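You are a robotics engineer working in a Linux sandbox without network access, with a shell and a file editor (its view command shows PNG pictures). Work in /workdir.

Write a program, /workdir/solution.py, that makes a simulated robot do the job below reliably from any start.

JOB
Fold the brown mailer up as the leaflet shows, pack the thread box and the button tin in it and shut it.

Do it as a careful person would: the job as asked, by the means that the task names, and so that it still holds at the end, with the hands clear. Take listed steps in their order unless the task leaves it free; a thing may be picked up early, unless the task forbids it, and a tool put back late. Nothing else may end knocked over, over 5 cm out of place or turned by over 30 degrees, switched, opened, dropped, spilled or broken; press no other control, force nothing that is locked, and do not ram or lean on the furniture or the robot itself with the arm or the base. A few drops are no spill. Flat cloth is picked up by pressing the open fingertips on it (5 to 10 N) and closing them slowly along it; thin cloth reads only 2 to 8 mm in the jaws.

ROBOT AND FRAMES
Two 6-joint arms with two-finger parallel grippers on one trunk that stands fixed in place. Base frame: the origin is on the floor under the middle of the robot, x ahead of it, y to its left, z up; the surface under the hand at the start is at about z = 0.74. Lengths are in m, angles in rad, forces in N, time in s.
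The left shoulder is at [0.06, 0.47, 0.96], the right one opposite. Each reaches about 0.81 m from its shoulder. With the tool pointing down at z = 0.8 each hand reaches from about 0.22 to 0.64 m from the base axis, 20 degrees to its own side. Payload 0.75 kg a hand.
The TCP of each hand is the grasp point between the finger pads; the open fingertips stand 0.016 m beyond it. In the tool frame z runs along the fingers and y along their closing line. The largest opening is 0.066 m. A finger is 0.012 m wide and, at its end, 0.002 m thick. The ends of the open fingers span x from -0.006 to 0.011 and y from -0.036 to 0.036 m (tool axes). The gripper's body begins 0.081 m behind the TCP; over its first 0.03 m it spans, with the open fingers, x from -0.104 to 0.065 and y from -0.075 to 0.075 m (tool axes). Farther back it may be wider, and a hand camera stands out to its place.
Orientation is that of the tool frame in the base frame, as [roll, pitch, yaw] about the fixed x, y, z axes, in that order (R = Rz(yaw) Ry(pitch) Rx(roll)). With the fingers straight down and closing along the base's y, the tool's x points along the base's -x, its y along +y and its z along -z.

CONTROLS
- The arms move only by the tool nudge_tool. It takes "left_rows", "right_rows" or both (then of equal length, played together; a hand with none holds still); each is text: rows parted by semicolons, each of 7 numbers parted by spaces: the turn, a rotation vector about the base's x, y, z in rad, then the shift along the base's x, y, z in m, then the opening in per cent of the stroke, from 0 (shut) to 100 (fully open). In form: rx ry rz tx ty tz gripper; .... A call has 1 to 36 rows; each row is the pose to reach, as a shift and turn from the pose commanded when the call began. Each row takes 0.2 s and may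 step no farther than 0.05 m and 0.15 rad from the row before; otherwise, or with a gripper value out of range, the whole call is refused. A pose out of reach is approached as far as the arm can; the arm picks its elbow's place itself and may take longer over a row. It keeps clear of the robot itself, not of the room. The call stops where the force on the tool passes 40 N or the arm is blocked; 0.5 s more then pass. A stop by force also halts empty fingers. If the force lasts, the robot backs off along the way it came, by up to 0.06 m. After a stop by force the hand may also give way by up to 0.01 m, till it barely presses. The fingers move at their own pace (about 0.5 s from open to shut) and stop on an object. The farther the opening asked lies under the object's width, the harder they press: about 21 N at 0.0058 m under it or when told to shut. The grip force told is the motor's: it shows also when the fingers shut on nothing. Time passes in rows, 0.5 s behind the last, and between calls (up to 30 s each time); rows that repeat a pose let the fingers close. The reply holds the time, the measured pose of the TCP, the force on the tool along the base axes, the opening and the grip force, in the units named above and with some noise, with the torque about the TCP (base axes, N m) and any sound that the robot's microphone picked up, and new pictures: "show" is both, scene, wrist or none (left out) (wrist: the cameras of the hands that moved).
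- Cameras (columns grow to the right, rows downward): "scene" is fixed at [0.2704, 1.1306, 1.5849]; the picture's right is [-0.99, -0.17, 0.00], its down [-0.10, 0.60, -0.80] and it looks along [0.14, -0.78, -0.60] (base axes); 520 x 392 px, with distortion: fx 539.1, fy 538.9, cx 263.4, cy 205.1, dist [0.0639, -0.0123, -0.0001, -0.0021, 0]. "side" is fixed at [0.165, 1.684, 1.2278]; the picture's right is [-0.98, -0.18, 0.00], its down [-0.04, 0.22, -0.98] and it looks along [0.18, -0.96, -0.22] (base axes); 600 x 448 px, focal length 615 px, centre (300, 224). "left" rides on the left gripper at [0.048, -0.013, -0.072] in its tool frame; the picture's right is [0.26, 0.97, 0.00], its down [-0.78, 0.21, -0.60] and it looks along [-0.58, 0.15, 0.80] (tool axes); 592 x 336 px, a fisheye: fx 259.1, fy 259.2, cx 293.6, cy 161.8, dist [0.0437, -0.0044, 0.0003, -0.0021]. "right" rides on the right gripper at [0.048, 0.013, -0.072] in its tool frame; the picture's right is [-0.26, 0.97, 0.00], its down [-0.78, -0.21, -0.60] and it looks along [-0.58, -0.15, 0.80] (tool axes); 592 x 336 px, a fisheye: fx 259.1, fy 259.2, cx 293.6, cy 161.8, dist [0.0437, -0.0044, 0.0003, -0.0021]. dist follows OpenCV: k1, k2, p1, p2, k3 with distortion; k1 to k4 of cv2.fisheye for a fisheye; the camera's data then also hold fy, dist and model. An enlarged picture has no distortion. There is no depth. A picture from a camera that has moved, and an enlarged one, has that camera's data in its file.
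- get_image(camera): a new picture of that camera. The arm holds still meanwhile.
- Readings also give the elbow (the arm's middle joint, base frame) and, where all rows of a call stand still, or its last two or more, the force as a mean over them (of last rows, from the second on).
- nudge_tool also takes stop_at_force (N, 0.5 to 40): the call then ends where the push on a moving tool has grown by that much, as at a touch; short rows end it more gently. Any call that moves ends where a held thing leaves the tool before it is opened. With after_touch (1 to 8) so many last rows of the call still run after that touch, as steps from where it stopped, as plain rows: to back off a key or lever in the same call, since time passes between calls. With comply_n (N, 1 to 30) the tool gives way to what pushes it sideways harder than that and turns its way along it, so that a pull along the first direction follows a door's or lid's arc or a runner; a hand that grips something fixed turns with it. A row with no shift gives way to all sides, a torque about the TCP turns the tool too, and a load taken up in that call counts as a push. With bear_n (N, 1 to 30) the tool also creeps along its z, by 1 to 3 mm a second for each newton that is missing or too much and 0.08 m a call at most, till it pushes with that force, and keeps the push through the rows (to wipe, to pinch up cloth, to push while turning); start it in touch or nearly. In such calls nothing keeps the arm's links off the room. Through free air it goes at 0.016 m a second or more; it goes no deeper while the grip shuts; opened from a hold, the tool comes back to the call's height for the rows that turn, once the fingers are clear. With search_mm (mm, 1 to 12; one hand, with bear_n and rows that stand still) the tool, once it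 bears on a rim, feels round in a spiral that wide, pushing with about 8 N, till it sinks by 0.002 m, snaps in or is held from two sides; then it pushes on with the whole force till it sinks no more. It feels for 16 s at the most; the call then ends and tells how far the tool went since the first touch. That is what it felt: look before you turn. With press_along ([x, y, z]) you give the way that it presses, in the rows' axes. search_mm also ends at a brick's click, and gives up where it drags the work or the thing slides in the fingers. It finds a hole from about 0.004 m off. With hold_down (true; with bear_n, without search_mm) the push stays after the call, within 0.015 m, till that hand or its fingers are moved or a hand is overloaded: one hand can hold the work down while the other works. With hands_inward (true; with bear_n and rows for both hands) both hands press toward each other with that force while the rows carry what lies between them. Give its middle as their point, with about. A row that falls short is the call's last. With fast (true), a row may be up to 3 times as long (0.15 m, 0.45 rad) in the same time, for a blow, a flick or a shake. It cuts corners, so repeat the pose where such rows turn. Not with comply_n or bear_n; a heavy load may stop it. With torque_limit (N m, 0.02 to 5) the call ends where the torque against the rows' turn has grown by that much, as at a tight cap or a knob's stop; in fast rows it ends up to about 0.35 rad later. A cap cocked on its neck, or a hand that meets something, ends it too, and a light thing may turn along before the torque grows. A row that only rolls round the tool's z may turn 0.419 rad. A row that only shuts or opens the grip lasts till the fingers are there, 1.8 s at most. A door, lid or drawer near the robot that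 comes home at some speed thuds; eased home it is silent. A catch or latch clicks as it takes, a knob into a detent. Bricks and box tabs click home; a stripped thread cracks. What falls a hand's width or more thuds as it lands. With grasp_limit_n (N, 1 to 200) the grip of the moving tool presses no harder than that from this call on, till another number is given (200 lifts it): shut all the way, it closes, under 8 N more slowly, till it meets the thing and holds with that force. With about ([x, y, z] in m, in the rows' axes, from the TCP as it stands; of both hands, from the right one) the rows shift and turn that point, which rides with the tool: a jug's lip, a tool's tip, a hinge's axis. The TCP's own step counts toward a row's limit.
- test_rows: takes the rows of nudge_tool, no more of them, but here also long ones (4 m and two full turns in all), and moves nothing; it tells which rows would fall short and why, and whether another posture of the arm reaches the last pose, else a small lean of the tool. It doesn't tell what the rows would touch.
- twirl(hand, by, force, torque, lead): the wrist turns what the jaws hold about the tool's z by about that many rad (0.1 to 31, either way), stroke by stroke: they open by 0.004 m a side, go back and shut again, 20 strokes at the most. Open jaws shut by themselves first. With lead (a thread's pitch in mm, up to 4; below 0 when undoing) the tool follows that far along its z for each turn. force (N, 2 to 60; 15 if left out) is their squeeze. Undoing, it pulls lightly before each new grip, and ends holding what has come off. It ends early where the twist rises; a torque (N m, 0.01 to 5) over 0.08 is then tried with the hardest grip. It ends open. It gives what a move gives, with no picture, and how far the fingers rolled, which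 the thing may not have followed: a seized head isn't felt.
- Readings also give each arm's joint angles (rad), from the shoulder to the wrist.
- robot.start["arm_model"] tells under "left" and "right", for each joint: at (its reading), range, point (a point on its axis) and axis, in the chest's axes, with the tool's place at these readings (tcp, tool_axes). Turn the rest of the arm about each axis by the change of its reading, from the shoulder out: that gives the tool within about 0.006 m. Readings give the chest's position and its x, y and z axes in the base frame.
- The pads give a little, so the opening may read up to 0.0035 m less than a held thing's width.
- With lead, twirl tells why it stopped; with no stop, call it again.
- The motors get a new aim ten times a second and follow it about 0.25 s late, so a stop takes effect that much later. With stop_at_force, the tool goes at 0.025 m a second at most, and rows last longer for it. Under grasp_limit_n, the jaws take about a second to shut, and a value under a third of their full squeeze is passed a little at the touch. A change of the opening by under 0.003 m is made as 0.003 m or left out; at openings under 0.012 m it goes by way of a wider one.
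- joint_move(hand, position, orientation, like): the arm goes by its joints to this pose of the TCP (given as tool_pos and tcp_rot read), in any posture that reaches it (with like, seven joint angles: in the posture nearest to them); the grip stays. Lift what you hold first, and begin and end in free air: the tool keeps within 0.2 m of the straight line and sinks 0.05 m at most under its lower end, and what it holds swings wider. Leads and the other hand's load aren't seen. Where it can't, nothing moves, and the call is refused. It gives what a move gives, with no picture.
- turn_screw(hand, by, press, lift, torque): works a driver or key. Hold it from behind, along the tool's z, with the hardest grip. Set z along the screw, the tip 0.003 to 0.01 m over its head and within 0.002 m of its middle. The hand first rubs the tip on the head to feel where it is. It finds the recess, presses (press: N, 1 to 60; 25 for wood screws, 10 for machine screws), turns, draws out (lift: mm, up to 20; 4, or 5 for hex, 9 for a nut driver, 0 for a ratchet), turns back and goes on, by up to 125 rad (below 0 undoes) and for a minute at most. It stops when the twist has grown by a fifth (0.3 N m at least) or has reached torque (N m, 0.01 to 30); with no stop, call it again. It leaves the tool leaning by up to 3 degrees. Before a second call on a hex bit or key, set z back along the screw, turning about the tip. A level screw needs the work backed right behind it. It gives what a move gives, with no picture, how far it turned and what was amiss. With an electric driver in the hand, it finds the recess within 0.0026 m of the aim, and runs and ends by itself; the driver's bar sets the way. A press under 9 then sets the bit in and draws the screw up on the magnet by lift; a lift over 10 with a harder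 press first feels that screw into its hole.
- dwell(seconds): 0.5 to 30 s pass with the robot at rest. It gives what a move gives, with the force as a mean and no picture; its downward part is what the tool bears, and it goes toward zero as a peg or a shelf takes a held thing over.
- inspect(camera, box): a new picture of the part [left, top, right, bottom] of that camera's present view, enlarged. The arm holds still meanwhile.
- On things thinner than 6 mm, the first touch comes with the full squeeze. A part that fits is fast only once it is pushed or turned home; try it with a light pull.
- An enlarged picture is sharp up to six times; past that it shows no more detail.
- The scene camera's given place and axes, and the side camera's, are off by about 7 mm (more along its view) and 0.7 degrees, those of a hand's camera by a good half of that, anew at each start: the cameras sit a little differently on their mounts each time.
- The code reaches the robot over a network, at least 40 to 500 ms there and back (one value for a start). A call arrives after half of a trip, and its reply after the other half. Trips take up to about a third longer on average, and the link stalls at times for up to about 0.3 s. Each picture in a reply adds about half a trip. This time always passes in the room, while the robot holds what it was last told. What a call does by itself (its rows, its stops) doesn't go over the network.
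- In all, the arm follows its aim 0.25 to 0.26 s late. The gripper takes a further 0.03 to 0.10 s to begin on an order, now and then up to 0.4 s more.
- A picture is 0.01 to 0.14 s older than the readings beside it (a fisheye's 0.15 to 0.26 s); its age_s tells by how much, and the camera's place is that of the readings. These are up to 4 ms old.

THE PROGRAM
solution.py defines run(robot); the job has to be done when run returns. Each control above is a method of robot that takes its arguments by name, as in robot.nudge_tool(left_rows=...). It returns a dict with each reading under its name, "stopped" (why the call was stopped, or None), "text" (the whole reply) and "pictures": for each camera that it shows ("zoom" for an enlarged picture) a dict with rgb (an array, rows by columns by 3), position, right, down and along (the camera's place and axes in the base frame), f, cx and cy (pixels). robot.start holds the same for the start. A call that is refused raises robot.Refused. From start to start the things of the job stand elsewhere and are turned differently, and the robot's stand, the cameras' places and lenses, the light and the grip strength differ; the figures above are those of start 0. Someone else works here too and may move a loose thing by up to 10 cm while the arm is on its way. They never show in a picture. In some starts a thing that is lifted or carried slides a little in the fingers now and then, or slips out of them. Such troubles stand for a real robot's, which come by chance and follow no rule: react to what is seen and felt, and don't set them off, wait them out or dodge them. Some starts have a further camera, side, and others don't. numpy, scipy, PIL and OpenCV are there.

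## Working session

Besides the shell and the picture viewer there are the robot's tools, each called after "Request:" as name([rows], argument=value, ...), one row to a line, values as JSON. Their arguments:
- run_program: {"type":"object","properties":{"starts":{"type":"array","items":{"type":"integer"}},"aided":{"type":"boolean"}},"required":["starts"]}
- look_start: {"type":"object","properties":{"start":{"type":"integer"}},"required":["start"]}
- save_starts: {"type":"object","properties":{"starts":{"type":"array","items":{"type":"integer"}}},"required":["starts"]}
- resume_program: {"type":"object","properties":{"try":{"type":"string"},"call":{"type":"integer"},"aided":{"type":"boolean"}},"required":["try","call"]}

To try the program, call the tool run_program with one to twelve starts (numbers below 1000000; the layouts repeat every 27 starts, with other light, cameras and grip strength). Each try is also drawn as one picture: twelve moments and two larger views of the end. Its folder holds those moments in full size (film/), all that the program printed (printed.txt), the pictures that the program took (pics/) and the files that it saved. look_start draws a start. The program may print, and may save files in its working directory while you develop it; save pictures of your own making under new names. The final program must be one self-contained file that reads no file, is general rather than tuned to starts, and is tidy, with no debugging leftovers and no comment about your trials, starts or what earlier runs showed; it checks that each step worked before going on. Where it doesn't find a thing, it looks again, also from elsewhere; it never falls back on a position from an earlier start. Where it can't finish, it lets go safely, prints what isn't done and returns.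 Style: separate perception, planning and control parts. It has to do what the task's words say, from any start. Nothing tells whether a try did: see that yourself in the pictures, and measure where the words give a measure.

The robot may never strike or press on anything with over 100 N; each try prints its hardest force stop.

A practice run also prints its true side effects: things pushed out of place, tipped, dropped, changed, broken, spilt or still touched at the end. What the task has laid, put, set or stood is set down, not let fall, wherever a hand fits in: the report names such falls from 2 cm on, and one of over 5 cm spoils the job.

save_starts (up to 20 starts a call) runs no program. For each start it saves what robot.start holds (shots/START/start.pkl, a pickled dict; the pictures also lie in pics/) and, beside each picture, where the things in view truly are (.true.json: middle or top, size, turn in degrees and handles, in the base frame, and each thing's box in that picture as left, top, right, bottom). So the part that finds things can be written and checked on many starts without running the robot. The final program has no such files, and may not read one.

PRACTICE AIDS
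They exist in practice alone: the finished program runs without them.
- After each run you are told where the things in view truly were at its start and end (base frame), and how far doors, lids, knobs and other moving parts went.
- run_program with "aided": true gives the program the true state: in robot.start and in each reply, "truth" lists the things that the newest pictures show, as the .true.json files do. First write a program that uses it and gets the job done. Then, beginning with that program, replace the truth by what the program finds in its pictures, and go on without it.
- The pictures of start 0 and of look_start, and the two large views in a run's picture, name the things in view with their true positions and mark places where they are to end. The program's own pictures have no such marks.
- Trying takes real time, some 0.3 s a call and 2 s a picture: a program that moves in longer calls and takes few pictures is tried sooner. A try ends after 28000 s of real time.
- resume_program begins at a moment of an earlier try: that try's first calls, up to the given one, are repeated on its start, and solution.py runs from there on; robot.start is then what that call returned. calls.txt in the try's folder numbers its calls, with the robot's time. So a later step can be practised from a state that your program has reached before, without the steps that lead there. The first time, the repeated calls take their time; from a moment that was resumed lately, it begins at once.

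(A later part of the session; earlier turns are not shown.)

```bash
cd /workdir && ls && wc -l src/*.py
```

```text
a1.txt
a2.txt
an1.py
an2.py
an3.py
att.py
blank.py
build.py
cal1.pkl
dev.py
dry.py
e1.py
e2.py
exp.py
exp_back.py
exp_pack.py
fing.py
geo.py
kin.py
lay.py
lg.py
lg2.py
lib0.py
load.py
ob.py
old
pics
runs
sheet.py
shots
sim.py
solution.py
src
start0
t.py
tools.py
trk.py
v
wp.py
   95 src/a_geometry.py
  256 src/b_models.py
  347 src/c_perception.py
  155 src/d_planning.py
  241 src/e_control.py
  394 src/f_skills.py
  280 src/g_job.py
 1768 total
```

```bash
cd /workdir && cat src/a_geometry.py src/b_models.py
```

```text
"""Fold a roll-end mailer, pack the thread box and the button tin in it and shut it."""
from collections import namedtuple
from functools import partial

import cv2
import numpy as np
from scipy.ndimage import map_coordinates
from scipy.optimize import least_squares
from scipy.spatial import cKDTree
from scipy.spatial.transform import Rotation

# ---------------------------------------------------------------- geometry

MM = 0.001
TABLE_Z = 0.74
SIDES = {"left": 1, "right": -1}
UP = np.array([0.0, 0.0, 1.0])


class Failure(Exception):
    """A step of the job could not be done."""


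class Stopped(Failure):
    """A move ended before its last row."""


def unit(v):
    v = np.asarray(v, float)
    return v / np.linalg.norm(v, axis=-1, keepdims=True)


def rot(vector):
    """Rotation matrix of a rotation vector."""
    x, y, z = vector
    angle = np.sqrt(x * x + y * y + z * z)
    if angle < 1e-12:
        return np.eye(3)
    k = np.array([[0, -z, y], [z, 0, -x], [-y, x, 0]]) / angle
    return np.eye(3) + np.sin(angle) * k + (1 - np.cos(angle)) * (k @ k)


def rotvec(matrix):
    return Rotation.from_matrix(matrix).as_rotvec()


def pose(rotation=np.eye(3), position=(0, 0, 0)):
    out = np.eye(4)
    out[:3, :3], out[:3, 3] = rotation, position
    return out


def twist(x):
    """Pose from a rotation vector followed by a shift."""
    return pose(rot(x[:3]), x[3:6])


def inverse(frame):
    return pose(frame[:3, :3].T, -frame[:3, :3].T @ frame[:3, 3])


def apply(frame, points):
    return np.asarray(points) @ frame[:3, :3].T + frame[:3, 3]


def turn_about(point, vector):
    rotation = rot(vector)
    return pose(rotation, point - rotation @ point)


def shifted(frame, shift):
    return pose(frame[:3, :3], frame[:3, 3] + shift)


def between(a, b, part):
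    turn = rotvec(b[:3, :3] @ a[:3, :3].T)
    return pose(rot(turn * part) @ a[:3, :3], a[:3, 3] + (b[:3, 3] - a[:3, 3]) * part)


def flat_pose(x, y, yaw, z):
    return pose(rot(UP * yaw), (x, y, z))


def wrap(angle):
    return (angle + np.pi) % (2 * np.pi) - np.pi


DOWN = np.diag([-1.0, 1.0, -1.0])


def attitude(lean=(0, 0), spin=0):
    """Tool rotation, in degrees: fingers down with the camera toward -x, spun about the
    vertical, then leaned so that the wrist goes toward the vector `lean`."""
    return rot(np.cross(UP, np.radians([*lean, 0]))) @ rot(UP * np.radians(spin)) @ DOWN

# ---------------------------------------------------------------- models

CARD = 3 * MM
OPENING = 0.066
FULL_GRIP = 200  # the grasp limit that is none
TIP = np.array([2.5, 0, 17]) * MM  # middle between the fingertips, in the tool frame


class Panel:
    """A stiff panel of the blank. The mailer's frame has its origin in the middle of the
    floor panel, x toward the lid and y to the left; a positive angle folds a panel up."""

    def __init__(self, parent, pivot, outward, outline, creases):
        self.parent = parent
        self.pivot = np.append(pivot, 0) * MM
        self.outward = np.append(outward, 0).astype(float)
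        self.axis = np.cross(self.outward, UP)
        self.outline = np.c_[outline, np.zeros(len(outline))] * MM
        self.creases = creases  # indices of the outline's sides that are no cut edges


def mailer_panels():
    def both(half):
        return half + [(x, -y) for x, y in half[::-1]]

    def across(half):
        return half + [(-x, y) for x, y in half[::-1]]

    panels = {
        "floor": Panel(None, (0, 0), (0, 0), both([(-51.5, 88.2), (51.5, 88.2)]), {0, 1, 2, 3}),
        "front": Panel("floor", (-51.5, 0), (-1, 0),
                       both([(-101, 3), (-104, 8), (-110.5, 10), (-110.5, 85.5), (-51.5, 85.5)]), {3, 4, 5}),
        "back": Panel("floor", (51.5, 0), (1, 0), both([(51.5, 85.5), (110.4, 85.5)]), {0, 1, 2, 3}),
        "lid": Panel("back", (110.4, 0), (1, 0), both([(110.4, 77.5), (210.2, 77.5)]), {0, 1, 2, 3}),
        "tuck": Panel("lid", (210.2, 0), (1, 0),
                      both([(210.2, 72.7), (241, 72.6), (249.5, 70.9), (256.4, 66), (261.2, 59), (262.9, 51)]), {11}),
    }
    ear = [(55, 84.8), (55, 128.5), (58.5, 132), (93, 132), (107, 108), (108.5, 84.8)]
    wing = [(113.5, 76.8), (113.8, 83), (119.6, 97.3), (135, 112.8), (155, 126.6), (186, 126.6), (203.7, 76.8)]
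    for side, s in SIDES.items():
        def add(name, parent, y, outline, creases):
            panels[f"{side} {name}"] = Panel(parent, (0, s * y), (0, s), [(a, s * b) for a, b in outline], creases)

        add("outer", "floor", 88.2, across([(53, 88.2), (53, 147.2)]), {1, 3})
        add("top", f"{side} outer", 147.2, across([(49, 147.2), (49, 154.2)]), {1, 3})
        add("inner", f"{side} top", 154.2, across([(49, 154.2), (46, 211.3), (10, 211.3), (10, 214.3)]), {2, 3, 4, 7})
        add("front ear", "front", 84.8, [(-a, b) for a, b in ear], {5})
        add("back ear", "back", 84.8, ear, {5})
        add("wing", "lid", 76.8, wing, {6})
    return panels


PANELS = mailer_panels()
CREASES = list(PANELS)[1:]  # each is named for the panel that it turns


def panel_frames(angles):
    """Where each panel's part of the flat blank has gone, for crease angles in degrees."""
    frames = {}
    for name, panel in PANELS.items():
        if panel.parent is None:
            frames[name] = np.eye(4)
        else:
            turn = turn_about(panel.pivot, panel.axis * np.radians(angles.get(name, 0.0)))
            frames[name] = frames[panel.parent] @ turn
    return frames


def rim_samples(panel, spacing=4 * MM):
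    """Points along a panel's outline, their outward normals, and whether they lie on a cut edge."""
    ring, points, normals, cut = panel.outline, [], [], []
    sense = np.sign(np.cross(ring, np.roll(ring, -1, 0))[:, 2].sum())
    for i, (a, b) in enumerate(zip(ring, np.roll(ring, -1, 0))):
        count = max(1, int(np.linalg.norm(b - a) / spacing))
        points += [a + (b - a) * (k + 0.5) / count for k in range(count)]
        normals += [sense * np.cross(unit(b - a), UP)] * count
        cut += [i not in panel.creases and count > 1] * count
    return np.array(points), np.array(normals), np.array(cut)


RIM, RIM_NORMALS, RIM_CUT = (np.concatenate(parts) for parts in zip(*map(rim_samples, PANELS.values())))
RIM_PANEL = np.repeat(np.arange(len(PANELS)), [len(rim_samples(panel)[0]) for panel in PANELS.values()])


def inside_outline(outline, points):
    x, y = points[..., 0, None], points[..., 1, None]
    (x0, y0), (x1, y1) = outline[:, :2].T, np.roll(outline, -1, 0)[:, :2].T
    crosses = ((y0 > y) != (y1 > y)) & (x < x0 + (y - y0) * (x1 - x0) / (y1 - y0 + 1e-15))
    return crosses.sum(-1) % 2 == 1


def panel_distance(name, frame, points):
    """Distance of points from a panel whose part of the flat blank has gone to `frame`."""
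    local, ring = apply(inverse(frame), points), PANELS[name].outline[:, :2]
    sides, offsets = np.roll(ring, -1, 0) - ring, local[:, None, :2] - ring
    along = np.clip((offsets * sides).sum(-1) / (sides ** 2).sum(-1), 0, 1)
    aside = np.linalg.norm(offsets - along[..., None] * sides, axis=-1).min(1) * ~inside_outline(ring, local)
    return np.hypot(aside, local[:, 2]) - CARD / 2


def blank_border():
    """Samples of the flat blank's outer border, on its upper face."""
    free = RIM_CUT & ~np.any([inside_outline(p.outline, RIM + 5 * MM * RIM_NORMALS) for p in PANELS.values()], axis=0)
    return RIM[free] + UP * CARD / 2, RIM_NORMALS[free]


def finger_border():
    """Points and tangents of the open fingers' ends, as the hand's own camera sees them."""
    near, far, outer = np.array([[7.5, 33.3, 17.2], [-2.4, 33.3, 17.2], [7.5, 35.5, 17.2]]) * MM
    up_outer, up_far = np.array([0.208, 0.41, -1]), np.array([-0.348, 0.093, -1])
    rise, part = np.arange(3, 36, 2)[:, None] * MM, np.linspace(0.2, 0.8, 6)[:, None]
    points = np.vstack([outer + rise * up_outer, near + part * (far - near), far + rise * up_far])
    tangents = unit(np.vstack([0 * rise - up_outer, 0 * part + far - near, 0 * rise + up_far]))
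    mirror = np.array([1, -1, 1])
    return np.vstack([points, points * mirror]), np.vstack([tangents, -tangents * mirror])


def frustum(low, high):
    """A lattice through a solid between two rectangles, each (height behind the fingertips,
    least x, most x, least y, most y) in mm, in the axes of the tool."""
    def spread(a, b):
        return np.linspace(a, b, int(abs(b - a) / 18) + 2)

    points = []
    for height in spread(low[0], high[0]):
        _, x0, x1, y0, y1 = np.add(low, np.subtract(high, low) * (height - low[0]) / (high[0] - low[0]))
        points += [(x, y, -height) for x in spread(x0, x1) for y in spread(y0, y1)]
    return np.array(points) * MM


FINGER = np.vstack([frustum((0, -5, 5, 0, 2.5), (62, -28, 18, 6, 27)), frustum((70, -26, 16, 6, 27), (80, -23, 14, 6, 27))])
PALM = [frustum((86, -30, 25, -76, 76), (116, -30, 25, -76, 76)), frustum((130, -37, 28, -26, 26), (225, -37, 28, -28, 28)),
        frustum((113, -112, -64, -22, 22), (158, -102, -32, -22, 22)), frustum((80, 38, 64, -25, 25), (105, 25, 60, -25, 25))]


def hand_parts(tip, width):
    """Points of a hand's convex parts; the two fingers come first."""
    finger = FINGER + [0, width / 2, 0]
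    return [apply(tip, part) for part in (finger, finger * [1, -1, 1], *PALM)]


def hand_points(tip, width):
    return np.vstack(hand_parts(tip, width))


def platform_distance(points):
    """Distance of points from the robot's own platform, which overhangs the table."""
    return np.hypot(np.maximum(points[:, 0] - 0.175, 0), np.maximum(points[:, 2] - 0.835, 0)).min()


class Mailer:
    """What is known of the mailer: its place and its creases' angles."""

    def __init__(self, frame, angles=None):
        self.frame, self.angles = frame, dict(angles or dict.fromkeys(CREASES, 0.0))

    def varied(self, change):
        """The mailer shifted along its x and y in mm, then turned and with each crease folded on in degrees."""
        frame = self.frame @ flat_pose(change[0] * MM, change[1] * MM, np.radians(change[2]), 0)
        return Mailer(frame, {name: self.angles[name] + more for name, more in zip(CREASES, change[3:])})

    def points(self, flat, panels):
        """Where points of the flat blank are now; `panels` numbers the panel of each."""
        frames = (self.frame @ np.array(list(panel_frames(self.angles).values())))[panels]
        return (frames[:, :3, :3] @ flat[..., None])[..., 0] + frames[:, :3, 3]

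    def tool(self, point, lean=(0, 0), spin=0, finger=0.0):
        """A tool pose from a point in mm and an attitude in the mailer's frame; the point
        is that of the spot `finger` mm along the closing line from between the fingertips."""
        return self.frame @ pose(attitude(lean, spin), np.asarray(point, float) * MM) @ pose(position=(0, -finger * MM, 0))

    def moved_with(self, name, before, after):
        """A mailer whose frame has moved as a panel does between two sets of angles."""
        return Mailer(self.frame @ panel_frames(after)[name] @ inverse(panel_frames(before)[name]))

    def distance(self, points):
        frames = panel_frames(self.angles)
        return np.min([panel_distance(name, self.frame @ frames[name], points) for name in PANELS], axis=0)


class Good:
    """A thing to pack. Its frame is in the middle of its underside, with x along its length."""

    def __init__(self, name, size, colour, round_):
        self.name, self.size, self.colour, self.round = name, np.array(size) * MM, colour, round_
        self.frame = None
        turns = np.radians(np.arange(0, 360, 15))
        ring = np.c_[np.cos(turns), np.sin(turns)]
        if not round_:
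            ring /= np.abs(ring).max(1, keepdims=True)
        self.rims = np.array([(x / 2, y / 2, z) for x, y in ring for z in (0, 1)]) * self.size

    def fills(self, width):
        return abs(width - self.size[1]) < 5 * MM


class Kinematics:
    """One arm's six joints. Poses are those of the TCP as the motors read it."""

    JOINTS = [0, 1, 3, 4, 5, 6]

    def __init__(self, start, side):
        model = start["arm_model"][side]
        axes, origin = np.array(start["chest axes"]), np.array(start["chest position"])
        self.home = np.array(model["at"])[self.JOINTS]
        self.limits = np.array(model["range"])[self.JOINTS]
        self.points = np.array(model["point"])[self.JOINTS] @ axes + origin
        self.axes = unit(np.array(model["axis"])[self.JOINTS] @ axes)
        rotation = Rotation.from_matrix((np.array(model["tool_axes"]) @ axes).T).as_matrix()
        self.tool = pose(rotation, np.array(model["tcp"]) @ axes + origin)
        self.upright, self.points, self.axes = self.chain(np.zeros(6))
        self.tool, self.home = self.upright, np.zeros(6)
        self.shoulder, elbow, wrist = self.points[[1, 2, 4]]
        self.upper, self.fore = np.linalg.norm(elbow - self.shoulder), np.linalg.norm(wrist - elbow)
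        self.crook = np.arctan2(*(elbow - self.shoulder)[[0, 2]])
        self.wrist = apply(inverse(self.upright), wrist)

    def chain(self, joints):
        frame, points, axes = np.eye(4), [], []
        for point, axis, angle in zip(self.points, self.axes, joints - self.home):
            points.append(apply(frame, point))
            axes.append(frame[:3, :3] @ axis)
            frame = frame @ turn_about(point, axis * angle)
        return frame @ self.tool, np.array(points), np.array(axes)

    def forward(self, joints):
        return self.chain(joints)[0]

    def jacobian(self, joints):
        tool, points, axes = self.chain(joints)
        return np.vstack([np.cross(axes, tool[:3, 3] - points).T, axes.T])

    def solve(self, tool):
        """Joint angles for a pose, elbow up and wrist bent down; None if it is too far."""
        reach = apply(tool, self.wrist) - self.shoulder
        span = np.linalg.norm(reach)
        if not 0.1 < span < self.upper + self.fore - 2 * MM:
            return None
        azimuth, dip = np.arctan2(reach[1], reach[0]), np.arccos(reach[2] / span)
        upper = dip - np.arccos((self.upper ** 2 + span ** 2 - self.fore ** 2) / (2 * self.upper * span))
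        fore = dip + np.arccos((self.fore ** 2 + span ** 2 - self.upper ** 2) / (2 * self.fore * span))
        rest = (rot(UP * azimuth) @ rot([0, fore, 0])).T @ tool[:3, :3] @ self.upright[:3, :3].T
        roll, bend = np.arctan2(rest[1, 2], rest[0, 2]), np.arccos(np.clip(rest[2, 2], -1, 1))
        spin = np.arctan2(rest[2, 1], -rest[2, 0])
        sense = np.sign(self.axes[:, 2])
        return np.array([sense[0] * azimuth, upper - self.crook, fore - upper + self.crook,
                         sense[3] * roll, bend, sense[5] * spin])

    def margin(self, joints):
        """How far a posture is from the joints' ends and from a straight wrist or elbow."""
        if joints is None:
            return -1.0
        ends = min((joints - self.limits[:, 0]).min(), (self.limits[:, 1] - joints).min())
        return min(ends, joints[4] - 0.08, joints[2] - self.crook - 0.15)
```

```bash
cd /workdir && cat src/c_perception.py
```

```text
# ---------------------------------------------------------------- perception

class Picture:
    """A camera picture with its lens; `frame` is the best known pose of the camera."""

    def __init__(self, data, frame=None):
        self.rgb = cv2.GaussianBlur(np.asarray(data["rgb"], np.float32), (0, 0), 0.6)
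        self.told = pose(np.array([data["right"], data["down"], data["along"]], float).T, data["position"])
        self.told[:3, :3] = Rotation.from_matrix(self.told[:3, :3]).as_matrix()
        self.frame = self.told if frame is None else frame
        self.focal = np.array([data["f"], data.get("fy", data["f"])])
        self.centre = np.array([data["cx"], data["cy"]])
        self.model, self.dist = data.get("model"), data.get("dist")
        self.bright = self.rgb.max(2)
        self.warmth = self.rgb[..., 0] - self.rgb[..., 2]
        self.tint = np.log((self.rgb[..., 0] + 5) / (self.rgb[..., 2] + 5))
        self.tint -= np.percentile(self.tint[self.bright > 70], 15)  # 0 on the bluish table, 0.2 on white, 0.55 on card
        self.card = np.clip((self.tint - 0.33) / 0.1, -1, 1)
        self.hidden = np.zeros(self.card.shape, np.uint8)

    def hide(self, parts):
        """Disregard the dark pixels on and around these convex parts of the robot."""
        near = np.zeros_like(self.hidden)
        for part in parts:
            pixels = self.project(part[(part - self.frame[:3, 3]) @ self.frame[:3, 2] > 0])
            if len(pixels):
                cv2.fillConvexPoly(near, cv2.convexHull(pixels.astype(np.int32)), 1)
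        dark = (self.bright < 105) & (self.card < 0.9)
        self.hidden |= cv2.dilate(cv2.dilate(near, np.ones((25, 25))) & dark, np.ones((7, 7)))
        self.card *= 1 - self.hidden

    def lens(self, points):
        """Pixels of points given in the camera's axes."""
        d = self.dist
        if self.model == "fisheye":
            radius = np.maximum(np.linalg.norm(points[..., :2], axis=-1), 1e-9)
            angle = np.minimum(np.arctan2(radius, points[..., 2]), 1.5)
            a2 = angle ** 2
            xy = points[..., :2] * (angle * (1 + a2 * (d[0] + a2 * (d[1] + a2 * (d[2] + a2 * d[3])))) / radius)[..., None]
        else:
            xy = np.clip(points[..., :2] / np.maximum(points[..., 2:], 1e-3), -1.5, 1.5)
            if d is not None:
                x, y, r2 = xy[..., 0], xy[..., 1], (xy ** 2).sum(-1)
                k = 1 + r2 * (d[0] + r2 * (d[1] + r2 * d[4]))
                xy = np.stack([x * k + 2 * d[2] * x * y + d[3] * (r2 + 2 * x * x),
                               y * k + d[2] * (r2 + 2 * y * y) + 2 * d[3] * x * y], -1)
        return xy * self.focal + self.centre

    def project(self, points):
        return self.lens(apply(inverse(self.frame), points))

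    def shows(self, pixels, border=3):
        height, width = self.bright.shape
        within = (pixels > border).all(-1) & (pixels < np.array([width, height]) - 1 - border).all(-1)
        if self.model == "fisheye":
            within &= np.linalg.norm(pixels - self.centre, axis=-1) < 0.485 * width
        return within


def sample(image, pixels):
    return map_coordinates(image, [pixels[..., 1], pixels[..., 0]], order=1, mode="nearest")


def image_normals(picture, view, points, tangents):
    """Pixels of points on an edge, seen through `view`, and the edge's normals there."""
    pixels = picture.lens(apply(view, points))
    along = unit(picture.lens(apply(view, points + 0.5 * MM * tangents)) - pixels)
    return pixels, np.stack([-along[:, 1], along[:, 0]], 1)


def peak_of(scores, steps):
    """Place and height of each row's highest score."""
    rows, k = np.arange(len(scores)), scores.argmax(1).clip(1, scores.shape[1] - 2)
    before, top, after = scores[rows, k - 1], scores[rows, k], scores[rows, k + 1]
    part = np.clip(0.5 * (before - after) / np.minimum(before - 2 * top + after, -1e-6), -1, 1)
    return steps[k] + part * (steps[1] - steps[0]), top * (before > 0) * (after > 0)


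MOUNT_SPREAD = np.array([0.005] * 3 + [0.004] * 3)


def find_mount(picture, mount):
    """The hand camera's place on the tool, from the open fingers in its picture.
    Returns the place and a square root of its information, or None."""
    points, tangents = finger_border()
    view = inverse(mount)
    pixels, normals = image_normals(picture, view, points, tangents)
    dark = np.minimum(picture.bright, 140)
    shifts = np.stack(np.meshgrid(*[np.arange(-36.0, 37)] * 2), -1).reshape(-1, 1, 2)
    target = pixels.copy()
    for finger in np.split(np.arange(len(points)), 2):
        at, out = pixels[finger] + shifts, 3 * normals[finger]
        target[finger] += shifts[(sample(dark, at + out) - sample(dark, at - out)).sum(1).argmax()]

    def seen(x):
        return picture.lens(apply(inverse(mount @ twist(x)), points))

    fit = least_squares(lambda x: np.r_[(seen(x) - target).ravel() / 4, x / MOUNT_SPREAD],
                        np.zeros(6), x_scale=MOUNT_SPREAD)
    for reach in (6, 3, 2):
        pixels, normals = image_normals(picture, inverse(mount @ twist(fit.x)), points, tangents)
        steps = np.arange(-reach, reach + 0.1, 0.25)
        line = pixels[:, None] + steps[:, None] * normals[:, None]
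        offset, height = peak_of(sample(picture.bright, line + normals[:, None])
                                 - sample(picture.bright, line - normals[:, None]), steps)
        good, target = height > 25, pixels + offset[:, None] * normals
        fit = least_squares(lambda x: np.r_[((seen(x) - target) * normals).sum(1)[good] / 1.2, x / MOUNT_SPREAD],
                            fit.x, x_scale=MOUNT_SPREAD, loss="soft_l1")
    if good.sum() < 55 or np.median(np.abs(fit.fun[:-6])) > 0.6:
        return None
    return mount @ twist(fit.x), np.linalg.cholesky(fit.jac.T @ fit.jac).T


BORDER, BORDER_NORMALS = blank_border()


def card_evidence(picture, points):
    pixels = picture.project(points)
    return sample(picture.card, pixels) * (sample(picture.bright, pixels) > 70) * picture.shows(pixels)


def search_blank(pictures, centre, reach, yaws):
    """Best place of the flat blank on the table near `centre`."""
    cell, half = 3 * MM, 0.29
    steps = np.arange(-reach - half, reach + half, cell)
    grid = np.stack([*np.meshgrid(centre[0] + steps, centre[1] + steps, indexing="ij"),
                     np.full((len(steps),) * 2, TABLE_Z + CARD)], -1)
    evidence = np.mean([card_evidence(p, grid) for p in pictures], axis=0).astype(np.float32)
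    size, best = int(2 * half / cell), (-1.0, None)
    for yaw in yaws:
        pattern = np.zeros((size, size), np.float32)
        for depth in (-14, -7, 7, 14):
            spots = (BORDER - depth * MM * BORDER_NORMALS) @ rot(UP * yaw).T
            np.add.at(pattern, tuple(np.round((spots[:, :2] + half) / cell).astype(int).T), np.sign(depth))
        scores = cv2.matchTemplate(evidence, pattern, cv2.TM_CCORR) / (4 * len(BORDER))
        i, j = np.unravel_index(scores.argmax(), scores.shape)
        if scores[i, j] > best[0]:
            best = scores[i, j], flat_pose(*grid[i, j, :2] + half, yaw, TABLE_Z + CARD / 2)
    return best[1]


def fit_blank(picture, mailer):
    """The camera's pose in the mailer's frame, from the flat blank's border.
    Returns the pose and its covariance (as a twist in the camera's axes), or None."""
    camera = inverse(mailer) @ picture.frame
    tangents = np.cross(BORDER_NORMALS, UP)
    for reach in (14, 9, 5, 3, 2):
        pixels, normals = image_normals(picture, inverse(camera), BORDER, tangents)
        outward = picture.lens(apply(inverse(camera), BORDER + MM * BORDER_NORMALS)) - pixels
        normals *= np.sign((outward * normals).sum(1))[:, None]
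        offset, good = find_edges(picture, pixels, normals, reach)
        good &= picture.shows(pixels)
        if good.sum() < 50:
            return None
        target = pixels + offset[:, None] * normals

        def misses(x):
            seen = picture.lens(apply(inverse(camera @ twist(x)), BORDER[good]))
            return ((seen - target[good]) * normals[good]).sum(1)

        fit = least_squares(misses, np.zeros(6), loss="cauchy", f_scale=max(0.5, reach / 6), x_scale=[0.1] * 3 + [0.02] * 3)
        camera = camera @ twist(fit.x)
    if np.median(np.abs(fit.fun)) > 0.6:
        return None
    return camera, np.linalg.inv(fit.jac.T @ fit.jac + 1e-3 * np.eye(6))


def calibrate(views, blank):
    """Fit the arms' joint offsets, the cameras' mounts and the place of the blank to each hand's views,
    which are tuples of joint angles, the camera's pose and its covariance. Returns the place."""
    slack = np.diag(np.square([0.003] * 3 + [0.0008] * 3))
    weights = {hand: [np.linalg.cholesky(np.linalg.inv(view[2] + slack)).T for view in views[hand]] for hand in views}

    def place(x):
        return blank @ flat_pose(*x[24:])

    def misses(x):
        out = [x[24:] / [0.2, 0.2, 0.2, 0.003]]
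        for hand, arm in zip(views, x[:24].reshape(2, 12)):
            out += [arm[:6] / [0.012, 0.012, 0.012, 0.04, 0.04, 0.04], hand.mount_weight @ arm[6:]]
            for (joints, camera, _), weight in zip(views[hand], weights[hand]):
                miss = inverse(place(x) @ camera) @ hand.kinematics.forward(joints + arm[:6]) @ hand.seen_mount @ twist(arm[6:])
                out.append(weight @ np.r_[rotvec(miss[:3, :3]), miss[:3, 3]])
        return np.concatenate(out)

    fit = least_squares(misses, np.zeros(28), loss="soft_l1", f_scale=2.0, x_scale=0.01)
    for hand, arm in zip(views, fit.x[:24].reshape(2, 12)):
        hand.offsets, hand.mount = arm[:6], hand.seen_mount @ twist(arm[6:])
    return place(fit.x)


def blank_has_moved(before, after, mailer):
    """Whether two pictures of one fixed camera show the blank's border in different places."""
    points = apply(mailer.frame, np.vstack([BORDER + depth * MM * BORDER_NORMALS for depth in range(-30, 31, 3)]))
    return np.mean(card_evidence(before, points) * card_evidence(after, points) < -0.5) > 0.015


GOOD_FIT = 0.72  # the share of a silhouette that the pictures must bear out
FACES = RIM + np.array([-0.5, 0.5])[:, None, None] * CARD * UP  # the panels' rims on both faces of the card


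def silhouette(picture, mailer):
    """The pixels of the panels' rims on both faces, and the mask of what the mailer covers."""
    pixels = picture.project(mailer.points(FACES, RIM_PANEL))
    mask = np.zeros(picture.card.shape, np.uint8)
    for face in np.round(16 * pixels).astype(np.int32):
        for ring in np.split(face, np.flatnonzero(np.diff(RIM_PANEL)) + 1):
            cv2.fillPoly(mask, [ring], 1, shift=4)
    return pixels, mask


def overlap(pictures, mailer):
    """How many more pixels of card than of table the mailer would cover."""
    return sum(cv2.mean(picture.card, mask)[0] * cv2.countNonZero(mask)
               for picture in pictures for mask in silhouette(picture, mailer)[1:])


def match_overlap(pictures, mailer, changed, reach):
    """A coarse fit of the mailer's place, within `reach` mm, and of the changed creases."""
    axes = np.eye(3 + len(CREASES))
    creases = axes[[3 + CREASES.index(name) for name in changed]]

    def best(changes):
        return max(changes, key=lambda change: overlap(pictures, mailer.varied(change)) - 2 * np.abs(change).sum())

    shifts = np.arange(-(reach // 35), reach // 35 + 1) * 35
    change = best([x * axes[0] + y * axes[1] for x in shifts for y in shifts])
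    for step in (16, 8, 4, 2):
        for name, axis in zip(changed, creases) if step > 4 else ():
            others = change * (1 - axis)
            change = best([others] + [others + (angle - mailer.angles[name]) * axis for angle in range(0, 111, 10)])
        for _ in range(2):
            for axis in (axes[0], axes[1], axes[2] / 2, *creases):
                change = best([change, change - step * axis, change + step * axis])
    return mailer.varied(change)


def outer_edges(picture, mailer):
    """Where the mailer's silhouette is expected: points of the flat blank, their panels, pixels and outward normals."""
    pixels, mask = silhouette(picture, mailer)
    along = picture.project(mailer.points(FACES + 0.5 * MM * np.cross(RIM_NORMALS, UP), RIM_PANEL)) - pixels
    normals = unit(along[0, :, ::-1] * [-1, 1] + 1e-9)
    normals *= np.where(sample(mask, pixels.mean(0) + 4 * normals) < sample(mask, pixels.mean(0) - 4 * normals), 1, -1)[:, None]
    outer = (pixels * normals).sum(-1).argmax(0), np.arange(len(RIM))
    pixels = pixels[outer]
    free = picture.shows(pixels, 6) & (sample(picture.hidden, pixels) == 0) & (np.linalg.norm(along[0], axis=1) > 0.15)
    free &= np.all([sample(mask, pixels + gap * normals) == 0 for gap in (2, 4)], axis=0) & (sample(mask, pixels - 2 * normals) > 0)
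    return FACES[outer][free], RIM_PANEL[free], pixels[free], normals[free]


def find_edges(picture, pixels, normals, reach):
    """How far along each normal card gives way to what lies behind it, and whether it does."""
    steps = np.arange(-reach, reach + 0.1, 0.5)
    line, n = pixels[:, None] + steps[:, None] * normals[:, None], normals[:, None]
    inside, outside = sample(picture.tint, line - 2.5 * n), sample(picture.tint, line + 2.5 * n)
    plausible = (inside > 0.33) & (outside < np.minimum(inside - 0.15, 0.35)) & (sample(picture.hidden, line) == 0)
    offset, height = peak_of((sample(picture.warmth, line - n) - sample(picture.warmth, line + n)) * plausible, steps)
    return offset, height > 7


def match_edges(pictures, mailer, changed):
    """A fine fit of the mailer to the card's edges in the pictures; each camera may be a little off its pose.
    Returns the mailer and the share of its silhouette that the pictures bear out."""
    creases = [20 if name in changed else 3 if abs(mailer.angles[name]) > 2 else 0.5 for name in CREASES]
    spread = np.r_[30, 30, 10, creases, np.tile([0.002] * 3 + [0.0006] * 3, len(pictures))]
    size, cameras = 3 + len(CREASES), [picture.frame for picture in pictures]

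    def posed(x):
        for picture, camera, slack in zip(pictures, cameras, (x * spread)[size:].reshape(-1, 6)):
            picture.frame = camera @ twist(slack)
        return mailer.varied((x * spread)[:size])

    def misses(x):
        now = posed(x)
        return np.concatenate([((picture.project(now.points(flat, panels)) - target) * normals).sum(1) / 1.2
                               for picture, (flat, panels, target, normals) in zip(pictures, matches)])

    x = np.zeros(len(spread))
    for reach in (10, 7, 4, 3, 2):
        now, matches, shown = posed(x), [], 0
        for picture in pictures:
            flat, panels, pixels, normals = outer_edges(picture, now)
            offset, found = find_edges(picture, pixels, normals, reach)
            matches.append((flat[found], panels[found], (pixels + offset[:, None] * normals)[found], normals[found]))
            shown += len(found)
        miss = misses(x)
        slopes = np.array([misses(x + 0.001 * axis) - miss for axis in np.eye(len(x))]).T / 0.001
        step = np.zeros(len(x))
        for _ in range(6):
            weighted = slopes.T / (1 + ((miss + slopes @ step) / max(0.7, reach / 4)) ** 2)
            step = -np.linalg.solve(weighted @ slopes + np.eye(len(x)), weighted @ miss + x)
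        x += step
    borne_out = (np.abs(misses(x)) < 1.2).sum() / max(shown, 60)
    return posed(x * (np.arange(len(x)) < size)), borne_out


def track(pictures, mailer, changed):
    """The mailer as the pictures show it, sought ever farther from what is expected, and how well they bear it out."""
    best = match_edges(pictures, mailer, changed)
    for reach, creases in ((0, changed), (140, changed), (0, CREASES)):
        best = max(best, match_edges(pictures, match_overlap(pictures, mailer, creases, reach), creases), key=lambda fit: fit[1])
        if best[1] > GOOD_FIT:
            break
    return best


TABLE_SPOTS = np.array([(x, y, TABLE_Z + 0.003) for x in np.arange(0.12, 0.68, 0.01) for y in np.arange(-0.55, 0.45, 0.01)])


def colour_patches(picture, colour):
    """For each red or blue patch, pixels along its convex border where the robot does not hide it."""
    red, green, blue = np.log(picture.rgb + 10).transpose(2, 0, 1)
    masks = {"red": (red - green > 0.42) & (red - green > 2 * (green - blue)), "blue": (blue - green > 0.22) & (picture.tint < -0.3)}
    mask = cv2.morphologyEx(masks[colour].astype(np.uint8), cv2.MORPH_CLOSE, np.ones((5, 5)))
    for contour in cv2.findContours(mask, cv2.RETR_EXTERNAL, cv2.CHAIN_APPROX_SIMPLE)[0]:
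        hull = cv2.convexHull(contour)[:, 0]
        if cv2.contourArea(hull) > 200:
            drawn = cv2.polylines(np.zeros_like(mask), [hull], True, 1)
            border = np.argwhere(drawn > picture.hidden)[::3, ::-1].astype(float)
            yield hull.mean(0), border[picture.shows(border)]


def locate(picture, good, table_edge):
    """Where a good lies flat on the table, and the share of its outline that is seen there."""
    def outline(place):
        return cv2.convexHull(picture.project(apply(flat_pose(*place, TABLE_SPOTS[0, 2]), good.rims)).astype(np.float32))

    def misses(place, border):
        hull = outline(place)
        return np.array([cv2.pointPolygonTest(hull, tuple(pixel), True) for pixel in border])

    best, pixels = (None, 0.0), picture.project(TABLE_SPOTS)
    for middle, border in colour_patches(picture, good.colour):
        gaps = np.linalg.norm(pixels - middle, axis=1)
        x, y, _ = TABLE_SPOTS[gaps.argmin()]
        if gaps.min() > 15 or len(border) < 10 or x < table_edge:
            continue
        for yaw in np.radians([1] if good.round else [1, 46, 91, 136]):
            place = (x, y, yaw)
            for scale in (5, 1):
                place = least_squares(misses, place, args=(border,), loss="cauchy", f_scale=scale, diff_step=1e-3,
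                                      x_scale=(0.01, 0.01, 0.3), max_nfev=25).x
            share = 3.3 * (np.abs(misses(place, border)) < 2.5).sum() / cv2.arcLength(outline(place), True)
            best = max(best, (flat_pose(*place, TABLE_SPOTS[0, 2]), share), key=lambda fit: fit[1])
    return best
```

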